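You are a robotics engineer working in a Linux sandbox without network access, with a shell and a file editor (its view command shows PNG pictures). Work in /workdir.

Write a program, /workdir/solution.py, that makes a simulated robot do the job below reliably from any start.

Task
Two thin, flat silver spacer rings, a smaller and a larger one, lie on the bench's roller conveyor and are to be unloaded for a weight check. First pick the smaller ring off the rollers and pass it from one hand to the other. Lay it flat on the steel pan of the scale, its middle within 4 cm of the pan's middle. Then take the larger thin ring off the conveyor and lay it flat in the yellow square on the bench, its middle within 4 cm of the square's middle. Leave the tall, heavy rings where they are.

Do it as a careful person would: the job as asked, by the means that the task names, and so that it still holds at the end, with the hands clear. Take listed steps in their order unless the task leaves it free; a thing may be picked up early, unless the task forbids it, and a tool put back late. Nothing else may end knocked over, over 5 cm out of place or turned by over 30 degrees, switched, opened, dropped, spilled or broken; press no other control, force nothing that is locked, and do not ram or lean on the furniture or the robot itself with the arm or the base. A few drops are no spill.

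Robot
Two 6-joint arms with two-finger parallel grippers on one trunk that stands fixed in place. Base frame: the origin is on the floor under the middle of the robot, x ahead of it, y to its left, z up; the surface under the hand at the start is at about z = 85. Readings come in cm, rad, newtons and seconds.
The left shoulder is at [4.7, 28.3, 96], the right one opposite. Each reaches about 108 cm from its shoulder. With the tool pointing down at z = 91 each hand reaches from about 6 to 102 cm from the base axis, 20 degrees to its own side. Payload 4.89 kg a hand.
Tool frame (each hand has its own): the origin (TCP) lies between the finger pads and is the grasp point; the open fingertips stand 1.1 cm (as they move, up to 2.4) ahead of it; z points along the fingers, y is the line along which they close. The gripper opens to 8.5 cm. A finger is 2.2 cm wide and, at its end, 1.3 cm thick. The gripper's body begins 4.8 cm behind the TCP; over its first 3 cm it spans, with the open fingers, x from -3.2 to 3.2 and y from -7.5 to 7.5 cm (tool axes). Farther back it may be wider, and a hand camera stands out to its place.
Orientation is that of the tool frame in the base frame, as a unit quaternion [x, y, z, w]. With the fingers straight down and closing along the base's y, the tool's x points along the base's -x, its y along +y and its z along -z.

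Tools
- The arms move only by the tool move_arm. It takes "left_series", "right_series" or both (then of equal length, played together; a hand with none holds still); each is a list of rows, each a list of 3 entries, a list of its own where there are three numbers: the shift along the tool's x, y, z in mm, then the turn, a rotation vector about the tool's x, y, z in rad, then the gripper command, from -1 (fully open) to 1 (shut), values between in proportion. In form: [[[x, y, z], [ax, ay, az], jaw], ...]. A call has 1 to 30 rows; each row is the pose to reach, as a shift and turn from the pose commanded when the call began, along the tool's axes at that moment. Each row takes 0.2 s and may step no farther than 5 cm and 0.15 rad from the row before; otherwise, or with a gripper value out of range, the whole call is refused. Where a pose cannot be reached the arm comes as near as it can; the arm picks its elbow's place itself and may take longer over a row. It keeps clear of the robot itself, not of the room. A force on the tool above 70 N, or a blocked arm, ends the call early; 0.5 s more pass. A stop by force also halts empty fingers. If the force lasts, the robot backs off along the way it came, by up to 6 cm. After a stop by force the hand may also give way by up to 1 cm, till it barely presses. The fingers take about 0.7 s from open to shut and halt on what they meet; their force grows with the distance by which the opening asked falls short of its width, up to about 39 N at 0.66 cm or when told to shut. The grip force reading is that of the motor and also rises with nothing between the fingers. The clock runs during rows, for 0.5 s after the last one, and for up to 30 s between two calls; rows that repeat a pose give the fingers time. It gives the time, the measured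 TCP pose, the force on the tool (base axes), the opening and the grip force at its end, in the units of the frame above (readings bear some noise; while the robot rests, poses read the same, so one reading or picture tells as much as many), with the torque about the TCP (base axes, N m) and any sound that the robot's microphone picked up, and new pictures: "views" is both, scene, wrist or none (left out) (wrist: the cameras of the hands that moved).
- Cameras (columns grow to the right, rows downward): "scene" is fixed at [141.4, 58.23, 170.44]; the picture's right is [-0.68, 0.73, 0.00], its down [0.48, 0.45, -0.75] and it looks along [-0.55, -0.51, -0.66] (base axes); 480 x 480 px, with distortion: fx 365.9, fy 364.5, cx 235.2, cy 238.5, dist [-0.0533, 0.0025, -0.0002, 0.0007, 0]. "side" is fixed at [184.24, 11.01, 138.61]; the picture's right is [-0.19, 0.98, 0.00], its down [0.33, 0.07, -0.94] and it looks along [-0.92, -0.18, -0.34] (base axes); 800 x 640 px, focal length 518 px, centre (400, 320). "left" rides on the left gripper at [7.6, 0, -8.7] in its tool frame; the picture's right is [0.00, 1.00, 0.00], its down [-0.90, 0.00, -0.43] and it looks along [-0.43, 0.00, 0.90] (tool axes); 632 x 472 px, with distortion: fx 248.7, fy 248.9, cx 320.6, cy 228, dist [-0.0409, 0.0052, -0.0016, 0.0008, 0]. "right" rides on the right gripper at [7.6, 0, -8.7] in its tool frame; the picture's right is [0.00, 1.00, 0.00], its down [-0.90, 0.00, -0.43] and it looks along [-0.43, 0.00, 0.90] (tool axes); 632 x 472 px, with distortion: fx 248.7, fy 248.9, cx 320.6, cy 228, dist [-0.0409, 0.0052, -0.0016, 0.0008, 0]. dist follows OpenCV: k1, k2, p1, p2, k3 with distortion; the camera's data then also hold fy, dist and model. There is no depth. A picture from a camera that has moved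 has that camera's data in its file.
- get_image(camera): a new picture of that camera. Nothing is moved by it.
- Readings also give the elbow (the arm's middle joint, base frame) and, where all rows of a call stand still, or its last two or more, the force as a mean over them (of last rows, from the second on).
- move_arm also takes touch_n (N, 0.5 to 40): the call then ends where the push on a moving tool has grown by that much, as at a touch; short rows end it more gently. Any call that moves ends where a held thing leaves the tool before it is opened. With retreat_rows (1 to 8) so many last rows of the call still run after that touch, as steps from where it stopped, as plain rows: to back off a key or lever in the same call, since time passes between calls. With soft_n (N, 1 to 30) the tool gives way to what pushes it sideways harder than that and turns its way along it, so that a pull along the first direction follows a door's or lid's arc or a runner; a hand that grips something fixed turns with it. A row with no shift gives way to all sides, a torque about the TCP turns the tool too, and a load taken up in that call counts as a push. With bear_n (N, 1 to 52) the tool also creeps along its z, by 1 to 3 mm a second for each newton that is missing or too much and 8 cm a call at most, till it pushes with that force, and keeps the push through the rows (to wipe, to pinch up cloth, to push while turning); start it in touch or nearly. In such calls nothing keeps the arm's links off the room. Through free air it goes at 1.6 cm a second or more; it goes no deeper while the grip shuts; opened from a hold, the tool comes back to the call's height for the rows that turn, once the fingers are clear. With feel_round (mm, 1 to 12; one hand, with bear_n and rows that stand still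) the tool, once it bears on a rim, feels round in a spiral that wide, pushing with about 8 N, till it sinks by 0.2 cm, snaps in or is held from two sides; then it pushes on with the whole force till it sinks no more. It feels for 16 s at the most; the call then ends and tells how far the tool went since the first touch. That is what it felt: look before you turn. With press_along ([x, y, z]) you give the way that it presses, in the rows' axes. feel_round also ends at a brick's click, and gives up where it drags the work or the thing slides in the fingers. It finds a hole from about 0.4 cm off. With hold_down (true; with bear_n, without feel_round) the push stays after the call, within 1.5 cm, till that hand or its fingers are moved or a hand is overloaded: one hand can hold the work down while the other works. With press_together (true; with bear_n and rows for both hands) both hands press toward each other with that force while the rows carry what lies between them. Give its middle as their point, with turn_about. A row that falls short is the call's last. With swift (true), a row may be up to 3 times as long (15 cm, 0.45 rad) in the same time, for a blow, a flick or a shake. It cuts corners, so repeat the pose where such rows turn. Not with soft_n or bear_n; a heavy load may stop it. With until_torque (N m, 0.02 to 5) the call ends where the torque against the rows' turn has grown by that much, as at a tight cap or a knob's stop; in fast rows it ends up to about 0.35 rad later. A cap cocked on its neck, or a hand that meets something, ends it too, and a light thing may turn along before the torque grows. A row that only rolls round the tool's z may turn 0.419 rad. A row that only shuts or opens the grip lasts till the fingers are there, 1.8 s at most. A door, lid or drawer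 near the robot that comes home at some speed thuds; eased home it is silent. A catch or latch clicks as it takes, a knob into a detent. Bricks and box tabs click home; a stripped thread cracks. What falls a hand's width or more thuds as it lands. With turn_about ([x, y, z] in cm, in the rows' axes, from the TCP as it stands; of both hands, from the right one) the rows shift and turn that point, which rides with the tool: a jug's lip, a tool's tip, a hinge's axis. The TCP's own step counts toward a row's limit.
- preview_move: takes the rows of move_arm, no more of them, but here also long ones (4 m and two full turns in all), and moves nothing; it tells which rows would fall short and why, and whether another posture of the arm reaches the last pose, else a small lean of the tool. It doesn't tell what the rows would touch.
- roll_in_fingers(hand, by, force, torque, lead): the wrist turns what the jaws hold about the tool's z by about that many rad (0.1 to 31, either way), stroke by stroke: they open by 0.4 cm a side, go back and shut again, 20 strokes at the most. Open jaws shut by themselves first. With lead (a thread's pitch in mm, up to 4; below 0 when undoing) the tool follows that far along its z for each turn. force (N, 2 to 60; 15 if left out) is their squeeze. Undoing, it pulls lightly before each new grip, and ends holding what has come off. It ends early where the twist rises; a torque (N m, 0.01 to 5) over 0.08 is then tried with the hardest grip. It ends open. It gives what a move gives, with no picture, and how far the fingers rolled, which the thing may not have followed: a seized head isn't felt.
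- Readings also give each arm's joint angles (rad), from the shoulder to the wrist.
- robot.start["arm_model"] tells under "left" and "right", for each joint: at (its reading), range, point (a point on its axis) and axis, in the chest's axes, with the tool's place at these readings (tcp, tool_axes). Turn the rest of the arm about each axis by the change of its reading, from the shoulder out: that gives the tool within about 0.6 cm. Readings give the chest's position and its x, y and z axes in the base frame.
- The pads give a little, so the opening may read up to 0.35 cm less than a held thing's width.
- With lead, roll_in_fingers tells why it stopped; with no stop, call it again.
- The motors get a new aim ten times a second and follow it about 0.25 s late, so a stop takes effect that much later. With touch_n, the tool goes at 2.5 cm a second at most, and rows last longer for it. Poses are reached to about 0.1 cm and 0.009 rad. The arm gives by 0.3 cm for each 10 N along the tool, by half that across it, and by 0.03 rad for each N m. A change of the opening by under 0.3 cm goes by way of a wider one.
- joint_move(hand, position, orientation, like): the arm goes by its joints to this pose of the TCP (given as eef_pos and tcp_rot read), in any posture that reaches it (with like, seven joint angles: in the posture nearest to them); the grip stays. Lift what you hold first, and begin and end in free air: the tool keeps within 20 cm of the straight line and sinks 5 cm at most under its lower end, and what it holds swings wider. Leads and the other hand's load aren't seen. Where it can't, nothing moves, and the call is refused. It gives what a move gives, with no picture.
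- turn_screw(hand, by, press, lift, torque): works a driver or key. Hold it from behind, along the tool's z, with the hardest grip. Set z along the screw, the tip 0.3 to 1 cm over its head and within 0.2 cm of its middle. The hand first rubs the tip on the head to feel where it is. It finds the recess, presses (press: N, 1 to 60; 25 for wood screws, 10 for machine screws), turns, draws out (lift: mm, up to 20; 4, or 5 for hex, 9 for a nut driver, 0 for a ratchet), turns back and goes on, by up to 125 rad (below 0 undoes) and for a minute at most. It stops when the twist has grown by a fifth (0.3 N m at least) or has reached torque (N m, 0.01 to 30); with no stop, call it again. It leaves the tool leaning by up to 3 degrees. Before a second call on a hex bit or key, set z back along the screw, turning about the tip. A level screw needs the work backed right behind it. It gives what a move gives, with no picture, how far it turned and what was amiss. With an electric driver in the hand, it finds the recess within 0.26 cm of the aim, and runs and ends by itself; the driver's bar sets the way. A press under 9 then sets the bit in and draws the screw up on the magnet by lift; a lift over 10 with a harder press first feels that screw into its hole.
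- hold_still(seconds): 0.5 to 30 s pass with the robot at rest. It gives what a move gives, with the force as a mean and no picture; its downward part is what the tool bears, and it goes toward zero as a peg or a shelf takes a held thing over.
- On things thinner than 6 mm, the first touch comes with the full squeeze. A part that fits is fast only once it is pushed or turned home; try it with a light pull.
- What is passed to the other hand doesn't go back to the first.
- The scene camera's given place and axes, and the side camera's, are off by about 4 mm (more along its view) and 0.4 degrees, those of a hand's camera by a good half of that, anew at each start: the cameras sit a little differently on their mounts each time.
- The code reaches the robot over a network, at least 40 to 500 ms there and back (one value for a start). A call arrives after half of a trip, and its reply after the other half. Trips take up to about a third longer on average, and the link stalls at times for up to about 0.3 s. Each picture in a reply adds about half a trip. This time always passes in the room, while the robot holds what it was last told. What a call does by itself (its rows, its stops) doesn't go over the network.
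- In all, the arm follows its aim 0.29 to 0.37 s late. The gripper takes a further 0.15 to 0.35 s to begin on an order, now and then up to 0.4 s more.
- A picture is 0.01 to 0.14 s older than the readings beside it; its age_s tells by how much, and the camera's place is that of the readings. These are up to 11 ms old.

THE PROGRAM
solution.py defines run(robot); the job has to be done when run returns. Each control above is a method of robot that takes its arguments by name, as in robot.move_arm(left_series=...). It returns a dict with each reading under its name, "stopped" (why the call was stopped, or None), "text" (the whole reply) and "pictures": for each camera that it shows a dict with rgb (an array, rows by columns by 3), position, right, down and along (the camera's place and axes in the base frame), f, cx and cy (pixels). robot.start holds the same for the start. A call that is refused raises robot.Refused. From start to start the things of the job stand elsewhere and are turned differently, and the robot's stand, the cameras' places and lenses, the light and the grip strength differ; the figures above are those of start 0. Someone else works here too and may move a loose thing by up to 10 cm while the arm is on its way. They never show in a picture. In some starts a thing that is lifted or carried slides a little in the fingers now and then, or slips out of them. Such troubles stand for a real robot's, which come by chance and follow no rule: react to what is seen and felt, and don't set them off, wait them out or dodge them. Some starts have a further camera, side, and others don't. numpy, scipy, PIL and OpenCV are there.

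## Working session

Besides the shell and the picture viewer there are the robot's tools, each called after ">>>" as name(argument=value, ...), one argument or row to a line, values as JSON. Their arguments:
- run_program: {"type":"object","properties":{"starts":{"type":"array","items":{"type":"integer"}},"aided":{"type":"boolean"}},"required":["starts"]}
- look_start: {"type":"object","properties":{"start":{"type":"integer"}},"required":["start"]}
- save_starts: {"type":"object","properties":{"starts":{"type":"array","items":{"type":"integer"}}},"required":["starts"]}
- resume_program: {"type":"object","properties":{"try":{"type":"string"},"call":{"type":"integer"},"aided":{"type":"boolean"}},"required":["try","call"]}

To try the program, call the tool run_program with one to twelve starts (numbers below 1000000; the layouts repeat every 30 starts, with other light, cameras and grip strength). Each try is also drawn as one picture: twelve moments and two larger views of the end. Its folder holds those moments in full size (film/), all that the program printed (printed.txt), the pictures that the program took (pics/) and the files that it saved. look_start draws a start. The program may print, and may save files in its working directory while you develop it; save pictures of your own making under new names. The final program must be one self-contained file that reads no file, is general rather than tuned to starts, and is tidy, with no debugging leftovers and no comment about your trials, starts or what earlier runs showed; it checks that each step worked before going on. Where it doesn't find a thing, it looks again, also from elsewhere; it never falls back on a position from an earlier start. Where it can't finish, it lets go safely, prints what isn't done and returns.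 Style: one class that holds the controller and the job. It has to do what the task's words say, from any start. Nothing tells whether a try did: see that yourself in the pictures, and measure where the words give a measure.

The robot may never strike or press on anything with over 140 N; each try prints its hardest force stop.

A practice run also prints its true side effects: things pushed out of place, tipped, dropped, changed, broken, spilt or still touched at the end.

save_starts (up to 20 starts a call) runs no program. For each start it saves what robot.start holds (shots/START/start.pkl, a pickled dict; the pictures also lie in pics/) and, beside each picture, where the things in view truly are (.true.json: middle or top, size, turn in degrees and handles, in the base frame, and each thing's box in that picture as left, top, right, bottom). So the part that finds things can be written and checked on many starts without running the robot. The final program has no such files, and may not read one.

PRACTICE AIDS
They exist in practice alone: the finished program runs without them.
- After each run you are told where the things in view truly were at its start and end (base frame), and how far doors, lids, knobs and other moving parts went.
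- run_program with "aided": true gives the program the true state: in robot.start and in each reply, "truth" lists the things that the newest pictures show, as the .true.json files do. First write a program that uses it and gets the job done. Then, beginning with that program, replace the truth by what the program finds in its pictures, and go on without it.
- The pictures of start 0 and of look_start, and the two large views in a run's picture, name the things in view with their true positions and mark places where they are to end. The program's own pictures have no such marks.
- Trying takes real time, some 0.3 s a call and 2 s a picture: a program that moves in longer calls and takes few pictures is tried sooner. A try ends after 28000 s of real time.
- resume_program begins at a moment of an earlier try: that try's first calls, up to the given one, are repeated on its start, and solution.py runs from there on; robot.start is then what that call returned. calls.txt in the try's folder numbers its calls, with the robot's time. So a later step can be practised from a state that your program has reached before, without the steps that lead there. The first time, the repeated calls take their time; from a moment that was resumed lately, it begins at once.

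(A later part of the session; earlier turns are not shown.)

```bash
cd /workdir && cat core.py
```

```text
"""Unload two spacer rings from a roller conveyor.

The small ring is pinched at its rim by the left hand, passed level to the right
hand and laid on the scale; the large ring is laid in the yellow square.
Lengths are in cm and angles in rad, in the base frame unless said otherwise.
"""
import itertools
from collections import namedtuple
from types import SimpleNamespace

import cv2
import numpy as np
from scipy import ndimage
from scipy.spatial.transform import Rotation

UP = np.array([0.0, 0.0, 1.0])

# The rings: outer radius, width of the rim, thickness.
RADIUS = {"small": 6.0, "large": 7.2}
RIM, THICK = 1.2, 0.8

# The furniture's dimensions; where it stands is found in the pictures.
BENCH = 85.0
PAN_TOP = ROLLER_TOP = BENCH + 6.0
RAIL_TOP = BENCH + 7.2
BUTTON_TOP, BUTTON_PITCH = BENCH + 7.1, 5.5
SQUARE_SIDE, PAN_SIDE = 33.0, 32.0
# Blocks (x from, x to, y from, y to, height over the bench). The conveyor's are
# measured from its green button, with x along the rollers and y along the track.
CONVEYOR_BLOCKS = (
    (-3.0, 36.0, -3.0, 6.0, 6.0),       # control box
    (-1.5, 7.0, -1.5, 1.5, 7.5),        # start and stop buttons
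    (10.0, 24.0, -2.5, 2.5, 9.0),       # switches
    (28.5, 33.5, -2.0, 3.5, 11.0),      # emergency stop
    (-0.5, 36.5, 6.0, 8.6, 8.5),        # end plate
    (-0.5, 36.5, 6.0, 170.0, 6.0),      # rollers
    (-0.5, 1.7, 6.0, 170.0, 7.2),       # near rail
    (34.3, 36.5, 6.0, 170.0, 7.2),      # far rail
    (-0.5, 1.7, 12.0, 15.0, 10.3),      # reflector
    (34.3, 37.5, 12.0, 15.5, 10.3),     # light barrier
)
SCALE_BLOCKS = (
    (-16.0, 16.0, -16.0, 16.0, 6.0),    # pan
    (-21.5, -16.0, -10.5, 10.5, 4.5),   # display
)

# The gripper.
FULL_GAP, PINCH_GAP = 8.5, 3.6
TIP, FINGER_HALF_WIDTH = 2.38, 1.1
CAMERA = np.array([7.6, 0.0, -8.7])
# Its cross-sections when opened to PINCH_GAP: half sizes along the tool's x and y, and z.
GRIPPER = np.array([(1.1, 1.8, TIP), (1.1, 3.1, TIP), (1.1, 3.3, 0.0), (1.4, 4.8, -2.0), (1.5, 7.5, -4.8),
                    (3.2, 3.5, -4.8), (4.0, 4.0, -12.0), (5.0, 5.0, -24.0)])
# The two hands lean opposite ways along the rim, so that they clear each other.
GIVING_LEAN, LEAN_APART = np.radians(15), np.radians(27)
LEANS = (*np.radians([-45, -30, -15, 0]), GIVING_LEAN)
# A pinch of the rim: the hand is turned about the ring's axis, has the ring's middle to one side
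# along its y and leans along the rim; its lowest corner is so far below the ring's underside.
Grip = namedtuple("Grip", "turn side lean below")
Ring = namedtuple("Ring", "name centre normal score flat", defaults=(0.0, False))

CARRY_LOW, TRAVEL = BENCH + 6.0, BENCH + 18.0
MAX_STRETCH = 0.985
SURE, CERTAIN = 0.42, 0.68
TOLERANCE = 2.5
ATTEMPTS = 14


class RingUnloader:
    """The controller, the perception and the job."""

    def __init__(self, robot):
        self.robot = robot
        self.reading = robot.start
        self.arms = {hand: self.measure_arm(robot.start, hand) for hand in ("left", "right")}
        self.fixed_cameras = [name for name in ("scene", "side") if name in robot.start["pictures"]]
        self.jaw = {"left": -1.0, "right": -1.0}
        self.held = {"left": None, "right": None}
        self.camera_bias = {"left": np.zeros(3), "right": np.zeros(3)}
        self.last_seen = {"small": None, "large": None}
        self.failed_grips = []
        self.square = self.pan = self.conveyor = None
        self.passed = False
        self.laid = {"small": False, "large": False}

    # ------------------------------------------------------------------ the job

    def run(self):
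        try:
            self.survey()
            for _ in range(3):
                for name in ("small", "large"):
                    if not self.laid[name]:
                        self.unload(name)
                self.check_both()
                if all(self.laid.values()):
                    break
        except (RuntimeError, self.robot.Refused) as trouble:
            print(f"Giving up: {trouble}")
            self.let_go_safely()
        self.report()

    def unload(self, name):
        """Bring one ring to its place, taking it up again wherever it is lost."""
        for _ in range(ATTEMPTS):
            try:
                self.laid[name] = self.attempt(name)
            except (RuntimeError, self.robot.Refused) as trouble:
                print(f"Starting over with the {name} ring: {trouble}")
                self.let_go_safely()
            if self.laid[name]:
                return
        raise RuntimeError(f"the {name} ring could not be brought to its place")

    def attempt(self, name):
        """Find the ring, pick it up, pass it on if that is due, and lay it down. True if it lies in place."""
        hand = self.hand_for(name)
        self.park(self.other(hand))
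        ring = self.find_ring(hand, name)
        grip = self.plan_grip(hand, ring)
        if not self.pick(hand, ring, grip):
            return False
        if name == "small" and not self.passed:
            if not self.fit_to_pass(grip):
                self.lay(hand, self.meeting_place())
                return False
            if not self.hand_over():
                return False
            hand = "right"
        if not self.lay(hand, self.goal(name)):
            return False
        return self.in_place(self.inspect(hand, name, self.goal(name)))

    def hand_for(self, name):
        """The small ring is the left hand's until it is passed; the large ring is the nearer hand's."""
        if name == "small":
            return "right" if self.passed else "left"
        ring = self.last_seen[name]
        return "right" if ring is not None and ring.centre[1] < self.square.origin[1] + 5.0 else "left"

    def goal(self, name):
        return (self.pan if name == "small" else self.square).origin + UP * THICK / 2

    def in_place(self, ring):
        return ring is not None and ring.flat and np.linalg.norm(ring.centre - self.goal(ring.name)) < TOLERANCE

    def check_both(self):
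        """With the hands clear, see that each ring still lies where it was laid."""
        self.park("left")
        for name in ("large", "small"):
            self.laid[name] = self.in_place(self.inspect("right", name, self.goal(name)))
        self.park("right")

    def report(self):
        missing = [text for text, done in (
            ("passing the small ring between the hands", self.passed),
            ("laying the small ring on the pan", self.laid["small"]),
            ("laying the large ring in the square", self.laid["large"])) if not done]
        print("Not done: " + "; ".join(missing) if missing else "Both rings are in place.")

    def let_go_safely(self):
        for hand in self.held:
            try:
                if self.held[hand] and (self.holding(hand) or self.lost(hand)):
                    self.set_down(hand)
                self.rise(hand)
            except (RuntimeError, self.robot.Refused) as trouble:
                print(f"The {hand} hand could not be cleared: {trouble}")

    # --------------------------------------------------------------- picking up

    def pick(self, hand, ring, grip):
        """Pinch the rim from above and lift. True if the ring is then in the hand."""
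        position, axes = self.pinch_pose(ring, *grip)
        self.travel(hand, position + 4.0 * ring.normal, axes, PINCH_GAP)
        view = self.picture(hand)
        seen = self.fit_ring(view, ring.name, ring.centre, ring.normal, 0.4, 0.04)
        if seen.score < 0.8 * SURE or np.linalg.norm(seen.centre - ring.centre) > 1.5:
            print(f"The {ring.name} ring is no longer where it was seen.")
            return False
        ring = self.settled(seen)
        if ring.flat:
            self.camera_bias[hand] = view.axes.T @ (seen.centre - ring.centre)
        position, axes = self.pinch_pose(ring, *grip)
        if not self.grasp(hand, ring, position, axes):
            self.failed_grips.append(position)
            return False
        position, axes = self.pose(hand)
        return self.carry(hand, position + 1.5 * (UP + ring.normal), axes, step=1.0) and self.check_hold(hand)

    def plan_grip(self, hand, ring):
        """The best pinch that is in reach, clear of everything and away from any that failed."""
        options = []
        for turn, side, lean in itertools.product(np.radians(np.arange(-150, 151, 10)), (-1, 1), LEANS):
            grip = Grip(turn, side, lean, -0.05)
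            position, axes = self.pinch_pose(ring, *grip)
            tip = position + TIP * axes[:, 2]
            if tip[2] - self.surface(tip, 0.5) > 2.0:
                grip = grip._replace(below=0.4)
                position, axes = self.pinch_pose(ring, *grip)
            stretch, twist = self.posture(hand, position + 4.0 * ring.normal, axes)
            if stretch > MAX_STRETCH or abs(twist) > 2.5 or axes[2, 2] > -0.6:
                continue
            room = self.clearance(position, axes, ring)
            if room < 0.1:
                continue
            cost = (0.3 * abs(twist) + 1.5 * abs(lean) + 1.5 * np.arccos(-axes[2, 2]) + 12.0 * max(stretch - 0.93, 0.0)
                    + 1.5 * max(1.8 - room, 0.0) + sum(np.linalg.norm(position - tried) < 3.0 for tried in self.failed_grips))
            if ring.name == "small" and not self.passed and not self.fit_to_pass(grip):
                cost += 5.0
            options.append((cost, grip, self.in_tool(ring, position, axes), twist))
        options = sorted(options, key=lambda option: option[0])[:60]
        if ring.name == "large" or self.passed:
            options.sort(key=lambda option: option[0] + self.plan_laying(hand, option[2], self.goal(ring.name), option[3])[0])
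        if not options:
            raise RuntimeError("there is no clear grip on it")
        return options[0][1]

    @staticmethod
    def fit_to_pass(grip):
        return grip.side == -1 and grip.lean == GIVING_LEAN

    @staticmethod
    def pinch_pose(ring, turn, side, lean, below):
        """The tool pose with the rim between the fingertips."""
        tilt = Rotation.align_vectors([ring.normal], [UP])[0].as_matrix()
        axes = tilt @ RingUnloader.hand_axes(turn, lean)
        rim = ring.centre - side * (RADIUS[ring.name] - RIM / 2) * axes[:, 1]
        tip = rim - ring.normal * (THICK / 2 + below - FINGER_HALF_WIDTH * abs(np.sin(lean)))
        return tip - TIP * axes[:, 2], axes

    def clearance(self, position, axes, ring):
        """How near the gripper comes to the furniture and to the other ring."""
        sections = np.linspace(GRIPPER[:-1], GRIPPER[1:], 4).reshape(-1, 3)
        shape = [sections * (x, y, 1) for x in (-1, 0, 1) for y in (-1, 1)]
        shape = np.vstack(shape + [CAMERA + (x, y, 2.0) for x in (-2, 2) for y in (-2, 2)])
        headroom = np.minimum(0.25 * (TIP - shape[:, 2:]), 1.25) - 0.25
        points = position + shape @ axes.T - headroom * UP
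        if points[:, 2].min() < BENCH:
            return 0.0
        room = 10.0
        for frame, blocks in self.furniture():
            gaps = self.block_gaps(frame, blocks, points)
            lower = points[:, 2:] < BENCH + np.array(blocks)[:, 4]
            room = min(room, gaps[lower].min(initial=room))
        other = self.last_seen[self.other(ring.name)]
        if other is not None:
            low = points[points[:, 2] < other.centre[2] + 1.0]
            apart = np.linalg.norm((low - other.centre)[:, :2], axis=1) - RADIUS[other.name]
            room = min(room, apart.min(initial=room))
        return room

    def grasp(self, hand, ring, position, axes):
        """Bring the open fingers down round the rim and shut them. If that fails, back off."""
        self.move(hand, position + 1.5 * ring.normal, axes, step=1.0, touch_n=4)
        for step in (0.4, 0.1):
            touched = not self.move(hand, position, axes, step=step, touch_n=3)
            short = (self.pose(hand)[0] - position) @ ring.normal
            if touched or short < 0.1:
                break
        if short < 0.4:
            self.set_gap(hand, 0.0)
            if self.holding(hand):
                self.held[hand] = self.in_tool(ring, *self.pose(hand))
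                return True
        print(f"The {hand} hand did not get hold of the {ring.name} ring.")
        self.set_gap(hand, PINCH_GAP)
        self.back_off(hand, ring.normal)
        return False

    def let_go(self, hand):
        self.last_seen[self.held[hand].name] = self.held_ring(hand)
        self.held[hand] = None
        self.set_gap(hand, PINCH_GAP)

    def back_off(self, hand, way=UP):
        position, axes = self.pose(hand)
        self.move(hand, position + 4.0 * way, axes, step=1.0)

    def holding(self, hand):
        return self.jaw[hand] == 1.0 and 0.7 < self.reading[f"{hand}_finger_gap"] < 2.0

    def check_hold(self, hand):
        """Measure how the ring sits in the fingers now. False if it has left them."""
        view = self.picture(hand)
        if not self.holding(hand):
            return self.lost(hand)
        ring = self.held_ring(hand)
        bias = view.axes @ self.camera_bias[hand]
        seen = self.fit_ring(view, ring.name, ring.centre + bias, ring.normal, 0.3, 0.05)
        if seen.score < 1.3 * SURE:
            seen = max(seen, self.fit_in_fingers(view, hand, ring, bias), key=lambda fit: fit.score)
        if seen.score < 0.7 * SURE:
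            raise RuntimeError(f"it is not seen in the {hand} hand")
        self.held[hand] = self.in_tool(seen._replace(centre=seen.centre - bias), *self.pose(hand))
        return True

    def fit_in_fingers(self, view, hand, ring, bias):
        """Fit a ring that may have swung or sagged about the fingertips."""
        position, axes = self.pose(hand)
        tip = position + (TIP - THICK / 2) * axes[:, 2]
        fits = []
        for sag, swing in itertools.product((-0.5, -0.25, 0.0, 0.25, 0.5), (-0.3, 0.0, 0.3)):
            turn = Rotation.from_rotvec(axes @ (sag, swing, 0.0))
            fits.append(self.fit_ring(view, ring.name, tip + turn.apply(ring.centre - tip) + bias,
                                      turn.apply(ring.normal), 0.4, 0.1, starts=1))
        return max(fits, key=lambda fit: fit.score)

    def lost(self, hand):
        ring = self.held_ring(hand)
        print(f"The {ring.name} ring has slipped out of the {hand} hand.")
        self.last_seen[ring.name] = ring
        self.held[hand] = None
        return False

    def held_ring(self, hand):
        position, axes = self.pose(hand)
        held = self.held[hand]
        return Ring(held.name, position + axes @ held.centre, axes @ held.normal)

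    @staticmethod
    def in_tool(ring, position, axes):
        return Ring(ring.name, axes.T @ (ring.centre - position), axes.T @ ring.normal)

    # ------------------------------------------------------- passing and laying

    def hand_over(self):
        """Pass the small ring, level and low over the bare bench, from left to right."""
        if not self.transport("left", np.append(self.meeting_place()[:2], CARRY_LOW + 1.0), 0.0):
< truncated lines 331-634 >
...r y in steps])
        feet = feet[self.surface(feet, 0.5) == BENCH]
        poses = []
        for away, tilt in itertools.product([*self.square.axes.T[:2], *-self.square.axes.T[:2]], np.radians(range(26, 80, 7))):
            normal, slope = np.cos(tilt) * UP + np.sin(tilt) * away, np.sin(tilt) * UP - np.cos(tilt) * away
            rest = min((ROLLER_TOP - BENCH) / slope[2], 2 * RADIUS[name]) * slope
            near = (self.surface(feet + rest, 2.5) > BENCH) & (self.surface(feet + rest, -1.5) == BENCH)
            centres = feet[near] + RADIUS[name] * slope + normal * THICK / 2
            if len(centres):
                scores = self.ring_scores(blurred, name, centres, np.tile(normal, (len(centres), 1)), 32)
                poses.append((scores.max(), centres[scores.argmax()], normal))
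        return [pose[1:] for pose in sorted(poses, key=lambda pose: -pose[0])[:3]]

    def rests(self, ring):
        """Whether a ring so placed would lie on the furniture, neither in it nor floating."""
        underside = ring.centre - ring.normal * THICK / 2 + RADIUS[ring.name] * self.circle(ring.normal, 48)
        sunk = (self.surface(underside, -1.2) - underside[:, 2]).max()
        afloat = (underside[:, 2] - self.surface(underside, 1.2)).min()
        return sunk < 1.0 and afloat < 1.0

    @staticmethod
    def settled(ring):
        """A ring that is seen to lie flat takes the height of what it lies on."""
        for level in (BENCH, ROLLER_TOP):
            if ring.normal[2] > np.cos(0.09) and abs(ring.centre[2] - THICK / 2 - level) < 0.7:
                return ring._replace(centre=np.append(ring.centre[:2], level + THICK / 2), normal=UP, flat=True)
        return ring

    def ring_peaks(self, view, name, middle, normal, half, count, cell=0.25):
        """The (score, centre) of the most ring-like places on a plane."""
        rgb, valid, points = self.rectify(view, middle, normal, half, cell)
        field = self.edge_field(rgb, 0.8, 1.2) * valid[..., None]
        size = int((RADIUS[name] + 1.0) / cell)
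        y, x = np.mgrid[-size:size + 1, -size:size + 1] * cell
        distance, angle = np.hypot(x, y), np.arctan2(y, x)
        edges = []
        for radius in (RADIUS[name], RADIUS[name] - RIM):
            band = np.exp(-0.5 * ((distance - radius) / cell) ** 2)
            edges.append(sum(cv2.filter2D(field[..., k], -1, wave(2 * angle) * band / band.sum(),
                                          borderType=cv2.BORDER_CONSTANT)
                             for k, wave in enumerate((np.cos, np.sin))))
        score = (sum(edges) + np.minimum(*edges)) / 3
        peaks = np.nonzero((score == ndimage.maximum_filter(score, int(3.0 / cell))) & (score > 0.1))
        order = np.argsort(-score[peaks])[:count]
        return list(zip(score[peaks][order], points[peaks][order]))

    def fit_ring(self, view, name, centre, normal, shift, tilt, starts=3):
        """Refine a ring's pose against the picture's edges by the cross-entropy method."""
        random = np.random.default_rng(0)
        across = self.plane_axes(normal)
        ray = self.unit(centre - view.position)

        def poses(x):
            return centre + x[:, :3] @ [*across, ray], self.unit(normal + x[:, 3:] @ across)

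        weights = np.linspace(2.0, 0.3, 26)
        weights /= weights.sum()
        results = []
        for _ in range(starts):
            mean, spread = np.zeros(5), np.diag(np.square([shift, shift, 1.5 * shift, tilt, tilt]))
            for _ in range(9):
                trials = random.multivariate_normal(mean, spread, 260)
                trials[0] = mean
                elite = trials[np.argsort(-self.ring_scores(view, name, *poses(trials), 48))[:len(weights)]]
                moved = weights @ elite - mean
                mean = mean + moved
                spread = 1.1 * ((elite - mean).T * weights) @ (elite - mean) + 0.15 * spread + 0.3 * np.outer(moved, moved)
            results.append(mean)
        centres, normals = poses(np.array(results))
        scores = self.ring_scores(view, name, centres, normals, 96)
        best = scores.argmax()
        return Ring(name, centres[best], normals[best], scores[best])

    def ring_scores(self, view, name, centres, normals, samples):
        """How well the outer and the inner outline of each given ring follow the picture's edges.

        Every direction along an outline counts alike, so that straight edges earn nothing.
        """
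        facing = normals * np.sign(((view.position - centres) * normals).sum(axis=1, keepdims=True))
        outward, half = self.circle(facing, samples), facing[:, None] * THICK / 2
        scores = []
        for radius, wall_side in ((RADIUS[name], 1), (RADIUS[name] - RIM, -1)):
            wall = centres[:, None] + radius * outward
            upper, lower = self.project(view, wall + half), self.project(view, wall - half)
            tangent = np.roll(upper, -1, axis=1) - np.roll(upper, 1, axis=1)
            angle = 2 * np.arctan2(tangent[..., 0], -tangent[..., 1])
            direction = np.dstack([np.cos(angle), np.sin(angle)])
            bend = np.linalg.norm(np.roll(direction, -1, axis=1) - np.roll(direction, 1, axis=1), axis=2) + 1e-6
            on_upper, on_lower = ((self.sample(view.edges, pixels) * direction).sum(axis=2) for pixels in (upper, lower))
            wall_seen = wall_side * ((view.position - wall) * outward).sum(axis=2) > 0
            scores.append(np.average(np.where(wall_seen, 0.65 * on_lower + 0.55 * on_upper, on_upper), 1, bend))
        return (sum(scores) + np.minimum(*scores)) / 3

    # ------------------------------------------------------------------ pictures

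    def look(self, hand, spot, height, swing=0.0):
        """Take a picture of the spot with the hand's camera, from that height over it."""
        self.travel(hand, *self.look_pose(hand, spot, height, swing), FULL_GAP)
        return self.picture(hand)

    def look_pose(self, hand, spot, height, swing=0.0):
        offset = spot - self.arms[hand].base
        turn = np.arctan2(offset[1], offset[0]) + swing
        for lean in np.radians(np.arange(5, 46, 5)):
            axes = self.hand_axes(turn, lean)
            back = height * np.tan(lean + 0.2) * np.array([np.cos(turn), np.sin(turn), 0.0])
            position = spot + height * UP - back - axes @ CAMERA
            if self.posture(hand, position, axes)[0] < 0.96:
                break
        return self.within_reach(hand, position, axes), axes

    def can_look(self, hand, spot):
        return np.hypot(*(spot - self.arms[hand].base)[:2]) < 105.0

    def picture(self, camera):
        reply = self.robot.get_image(camera=camera)
        self.reading = {**self.reading, **reply}
        return self.view(reply["pictures"][camera])

    def view(self, picture):
        rgb = np.asarray(picture["rgb"], np.float32)
        position = np.array(picture["position"], float)
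        axes = Rotation.from_matrix(np.array([picture[key] for key in ("right", "down", "along")]).T).as_matrix()
        on_hand = any(np.linalg.norm(position - self.pose(hand)[0]) < 15.0 for hand in self.arms)
        return SimpleNamespace(
            rgb=rgb, position=position, axes=axes, on_hand=on_hand, edges=self.edge_field(rgb, 0.8, 1.2),
            focal=np.array([picture["f"], picture.get("fy", picture["f"])]),
            principal=np.array([picture["cx"], picture["cy"]]), dist=picture.get("dist", np.zeros(5)))

    @staticmethod
    def project(view, points):
        local = (points - view.position) @ view.axes
        x, y = np.moveaxis(local[..., :2] / np.maximum(local[..., 2:], 1e-3), -1, 0)
        k1, k2, p1, p2, k3 = view.dist
        r2 = np.minimum(x * x + y * y, 4.0)
        gain = 1 + r2 * (k1 + r2 * (k2 + r2 * k3))
        bent = np.stack([x * gain + 2 * p1 * x * y + p2 * (r2 + 2 * x * x),
                         y * gain + p1 * (r2 + 2 * y * y) + 2 * p2 * x * y], axis=-1)
        return np.where((r2 < 4.0)[..., None], bent * view.focal + view.principal, -1e3).astype(np.float32)

    @staticmethod
    def sample(image, pixels):
        return cv2.remap(image, pixels, None, cv2.INTER_LINEAR)

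    def rectify(self, view, middle, normal, half, cell):
        """The picture as it lies on a plane: colours, where they are valid, and the plane's points."""
        x_axis, y_axis = self.plane_axes(normal)
        x, y = (np.arange(-size, size + cell / 2, cell) for size in half)
        points = middle + x[None, :, None] * x_axis + y[:, None, None] * y_axis
        pixels = self.project(view, points)
        valid = ((pixels > 1) & (pixels < np.array(view.rgb.shape[1::-1]) - 2)).all(axis=2)
        return self.sample(view.rgb, pixels), ndimage.minimum_filter(valid, 5), points

    @staticmethod
    def edge_field(image, blur, floor):
        """Each pixel's edge direction as a doubled-angle vector, scaled by the local contrast."""
        image = np.atleast_3d(cv2.GaussianBlur(image, (0, 0), blur))
        gx, gy = (np.atleast_3d(cv2.Scharr(image, -1, *order, scale=1 / 32)) for order in ((1, 0), (0, 1)))
        xx, yy, xy = (gx * gx).mean(axis=2), (gy * gy).mean(axis=2), (gx * gy).mean(axis=2)
        contrast = cv2.GaussianBlur(xx + yy, (0, 0), 2.0) + 0.5 * (xx + yy) + floor ** 2
        return np.dstack([(xx - yy) / contrast, 2 * xy / contrast])

    @staticmethod
    def unit(vectors):
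        return vectors / np.linalg.norm(vectors, axis=-1, keepdims=True)

    @staticmethod
    def plane_axes(normal):
        first = RingUnloader.unit(np.cross((0.0, 1.0, 1e-3), normal))
        return np.array([first, np.cross(normal, first)])

    @staticmethod
    def circle(normal, samples):
        first, second = RingUnloader.plane_axes(normal)[..., None, :]
        angles = np.linspace(0.0, 2 * np.pi, samples, endpoint=False)[:, None]
        return first * np.cos(angles) + second * np.sin(angles)

    # ---------------------------------------------------------------------- arms

    def pose(self, hand):
        return (np.array(self.reading[f"{hand}_eef_pos"], float),
                Rotation.from_quat(self.reading[f"{hand}_tcp_rot"]).as_matrix())

    def move(self, hand, position, axes, gap=None, step=4.0, **options):
        """Go to the pose in a straight line, easing in and out. False if a touch or a slip ended it."""
        if gap is not None:
            self.jaw[hand] = 1.0 - 2.0 * gap / FULL_GAP
        here, here_axes = self.pose(hand)
        shift = here_axes.T @ (position - here)
        turn = Rotation.from_matrix(here_axes.T @ axes).as_rotvec()
        count = int(np.ceil(max(np.linalg.norm(shift) / step, np.linalg.norm(turn) / 0.13, 1.0)))
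        if count > 27:
            halfway = (here + position) / 2, here_axes @ Rotation.from_rotvec(turn / 2).as_matrix()
            return all(self.move(hand, *pose, step=step, **options) for pose in (halfway, (position, axes)))
        pace = [0.5] + [1.0] * (count - 1) + [0.5] if count > 1 else [1.0]
        shares = np.cumsum(pace) / count
        rows = [[(10 * share * shift).tolist(), (share * turn).tolist(), self.jaw[hand]] for share in shares]
        self.reading = self.robot.move_arm(**{f"{hand}_series": rows}, **options)
        stopped = self.reading["stopped"]
        if stopped and "left the tool" in stopped:
            return not any(self.held.values()) and self.move(hand, position, axes, step=step, **options)
        if stopped and "touch_n" not in options:
            raise RuntimeError(stopped)
        return not stopped

    def set_gap(self, hand, gap):
        self.jaw[hand] = 1.0 - 2.0 * gap / FULL_GAP
        rows = [[[0.0] * 3, [0.0] * 3, self.jaw[hand]]] * 3
        self.reading = self.robot.move_arm(**{f"{hand}_series": rows})

    def rise(self, hand):
        position, axes = self.pose(hand)
        if position[2] < TRAVEL - 1.0:
            self.move(hand, self.within_reach(hand, np.append(position[:2], TRAVEL), axes), axes)

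    def travel(self, hand, position, axes, gap):
        """Take the empty hand to a pose, over everything on the bench."""
        self.rise(hand)
        if abs(self.posture(hand, *self.pose(hand))[1] - self.posture(hand, position, axes)[1]) > 2.7:
            self.move(hand, *self.look_pose(hand, np.append(self.pose(hand)[0][:2], BENCH), 30.0))
        self.move(hand, np.append(position[:2], max(position[2], TRAVEL - 1.0)), axes, gap)
        if position[2] < TRAVEL - 1.0:
            self.move(hand, position, axes)

    def park(self, hand):
        """Draw the hand back in front of its own shoulder."""
        position = np.append(self.arms[hand].base[:2] + (46.0, 0.0), TRAVEL + 9.0)
        if np.linalg.norm(self.pose(hand)[0] - position) > 3.0:
            self.travel(hand, position, self.hand_axes(0.0, 0.0), FULL_GAP)

    @staticmethod
    def other(name):
        return {"left": "right", "right": "left", "small": "large", "large": "small"}[name]

    @staticmethod
    def hand_axes(turn, lean):
        """Fingers down, turned about the vertical and leaning forward about their closing line."""
        return Rotation.from_euler("ZY", (turn, np.pi - lean)).as_matrix()

    @staticmethod
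    def measure_arm(start, hand):
        """The arm's base and link lengths, from the robot's own model."""
        model = start["arm_model"][hand]
        point, axis = np.array(model["point"]), np.array(model["axis"])
        wrist = point[5] + axis[5] * ((point[6] - point[5]) @ axis[5])
        links = [np.linalg.norm(np.cross(point[b] - point[a], axis[1])) for a, b in ((1, 3), (3, 4))]
        return SimpleNamespace(base=point[0] + start["chest position"], length=sum(links),
                               sideways=(wrist - point[0]) @ axis[1], wrist=np.linalg.norm(wrist - point[5]),
                               tool=np.linalg.norm(model["tcp"] - wrist))

    def posture(self, hand, position, axes):
        """How far the arm is stretched at this pose (1 is straight), and how far its wrist is twisted."""
        arm = self.arms[hand]
        wrist = position - arm.tool * axes[:, 2] - arm.base
        heading = np.arctan2(wrist[1], wrist[0]) - np.arcsin(np.clip(arm.sideways / np.hypot(*wrist[:2]), -1, 1))
        sideways = np.array([-np.sin(heading), np.cos(heading), 0.0])
        link = self.unit(np.cross(axes[:, 2], sideways))
        stretch = np.linalg.norm(np.cross(wrist - arm.wrist * link, sideways)) / arm.length
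        return stretch, np.arctan2(-link @ axes[:, 1], -link @ axes[:, 0])

    def within_reach(self, hand, position, axes):
        """The position, drawn toward the arm's base as far as its reach demands."""
        inward = np.append((self.arms[hand].base - position)[:2], 0.0)
        for share in np.arange(0.0, 0.5, 0.002):
            if self.posture(hand, position + share * inward, axes)[0] <= MAX_STRETCH:
                break
        return position + share * inward


def run(robot):
    RingUnloader(robot).run()
```

```bash
cd /workdir && cat tail.py; echo ------; cat exp3.py; echo -----; cat mk.sh; ls runs
```

```text
# ---- development logger
import traceback, functools
np.set_printoptions(precision=2, suppress=True, linewidth=200)
class Logged(RingUnloader):
    def log(self, *a):
        print(f"[{self.reading['clock']:.1f}]", *a, file=self.f, flush=True)
    def tr(self, name):
        for t in self.reading.get('truth') or []:
            if t['name'] == name + ' spacer ring':
                return np.array(t['centre']), t['tilt']
    def cmp(self, ring):
        if ring is None: return None
        t = self.tr(ring.name)
        return f"{ring.name} {ring.centre} tilt {np.degrees(ring.normal[:2])} s {getattr(ring,'score',0):.2f} " + (f"ERR {ring.centre-t[0]} truetilt {t[1]}" if t else "")
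    def move(self, hand, position, axes, *a, **k):
        r = super().move(hand, position, axes, *a, **k)
        p, A = self.pose(hand); R = self.reading
        self.log('  move', hand, p, 'err', p - position, f"{np.linalg.norm(Rotation.from_matrix(A.T@axes).as_rotvec()):.3f}", 'F', R[hand+'_wrist_force'], 'gap', R[hand+'_finger_gap'], 'el', R[hand+'_joint angles'][3], (R['stopped'] or '')[:90])
        return r
    def set_gap(self, hand, gap):
        super().set_gap(hand, gap); R = self.reading
        self.log('  grip', hand, 'F', R[hand+'_wrist_force'], 'gap', R[hand+'_finger_gap'], R[hand+'_finger_force'], (R['stopped'] or '')[:90])
    def picture(self, camera):
        v = super().picture(camera); self.log('  pic', camera, *[(n, *self.tr(n)) for n in ('small', 'large') if self.tr(n)]); return v
    def rings_near(self, view, name, spot):
        r = super().rings_near(view, name, spot); self.log('near', name, spot, *[self.cmp(x) for x in r.values()]); return r
    def fit_ring(self, *a, **k):
        r = super().fit_ring(*a, **k); self.lastfit = r if k.get('starts') != 1 or r.score > self.lastfit.score else self.lastfit; return r
    def check_hold(self, hand):
        r = super().check_hold(hand)
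        if r: self.log('HOLD', hand, f'{self.lastfit.score:.2f}', self.held[hand].centre, self.held[hand].normal, self.cmp(self.held_ring(hand)))
        return r
    def grasp(self, hand, ring, *a):
        self.log('GRASP', hand, f'{self.lastfit.score:.2f}', self.cmp(ring)); return super().grasp(hand, ring, *a)
    def plan_grip(self, hand, ring):
        g = super().plan_grip(hand, ring)
        self.log('GRIP', hand, g and (round(np.degrees(g[0])), g[1], round(np.degrees(g[2])), g[3], round(self.clearance(*self.pinch_pose(ring, *g), ring), 1), np.array(self.posture(hand, *self.pinch_pose(ring, *g))))); return g
    def lost(self, hand):
        self.log('LOST', hand, self.held_ring(hand).centre); return super().lost(hand)
    def survey(self):
        super().survey()
        self.log('SURVEY', *[(F.origin, round(float(F.score), 2), round(float(np.degrees(np.arctan2(F.axes[1,0], F.axes[0,0]))), 1)) for F in (self.square, self.pan, self.conveyor)])
def run(robot):
    J = Logged(robot); J.f = open('log.txt', 'w')
    J.run()
------

import pickle
class Exp(Logged):
    """Open the fingers on purpose over edges, to practise the recovery."""
    drops = None
    def carry(self, hand, position, axes, step=3.0, **options):
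        if self.drops is None:
            self.drops = {}; self.rng = np.random.default_rng(int(self.square.score * 1e6)); self.data = []
        name = self.held[hand].name; key = (name, hand)
        p, A = self.pose(hand); c0 = self.held_ring(hand).centre
        c1 = position + axes @ self.held[hand].centre
        if step == 3.0 and self.drops.get(key, 0) < MAXD:
            ts = np.linspace(0, 1, 200); line = c0 + ts[:, None] * (c1 - c0)
            out = self.surface(line, 0.0) == BENCH
            zone = out & (self.surface(line, self.rng.uniform(1.0, 5.0)) > BENCH)
            if zone.any() and not out.all():
                t = ts[zone][-1 if out[-1] else 0]
                R = Rotation.from_matrix(A.T @ axes).as_rotvec()
                self.move(hand, p + t * (position - p), A @ Rotation.from_rotvec(t * R).as_matrix(), step=3.0)
                if self.holding(hand):
                    self.drops[key] = self.drops.get(key, 0) + 1
                    self.set_gap(hand, 5.0); self.robot.hold_still(seconds=0.5)
                    self.picture('scene'); self.log('DROPPED', name, self.held_ring(hand).centre, self.tr(name))
                    self.back_again = (hand, name)
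                return self.lost(hand)
        return super().carry(hand, position, axes, step, **options)
    def lay(self, hand, goal):
        return super().lay(hand, goal)
    def pick(self, hand, ring, grip):
        ok = super().pick(hand, ring, grip)
        self.log('PICKED', ok)
        if ok and self.drops is not None and hand == 'left' and self.drops.get((ring.name, hand), 0) < MAXD:
            x, y, _ = self.conveyor.axes.T @ (ring.centre - self.conveyor.origin)
            if x < 3 and y > 0:
                for q in ((x - 2, y), (9.0, y)):
                    c = np.append((self.conveyor.origin + self.conveyor.axes @ (*q, 0))[:2], 96.0)
                    if not RingUnloader.carry(self, hand, *self.level_pose(self.held[hand], c, 0.0)): return False
        return ok
    def rings_near(self, view, name, spot):
        r = super().rings_near(view, name, spot)
        t = self.tr(name)
        if t and (t[1] > 14 or name not in r) and self.drops:
            self.data.append(dict(view={**vars(view), 'rgb': view.rgb.astype(np.uint8), 'edges': None}, spot=spot, name=name, truth=t, fit=SimpleNamespace(score=0), frames=(self.square, self.pan, self.conveyor)))
            pickle.dump(self.data, open('data.pkl', 'wb'), protocol=4)
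        return r
def run(robot):
    J = Exp(robot); J.f = open('log.txt', 'w')
    J.run()
MAXD = 3
-----
cd /workdir; cat core.py tail.py > solution.py
003_start0
004_start0
005_start0
006_start0
007_start0
008_start0
009_start4
010_start0
010_start13
010_start20
010_start24
010_start27
010_start6
011_start20
011_start24
011_start4
012_start4
013_start4
014_start0
014_start27
014_start4
```

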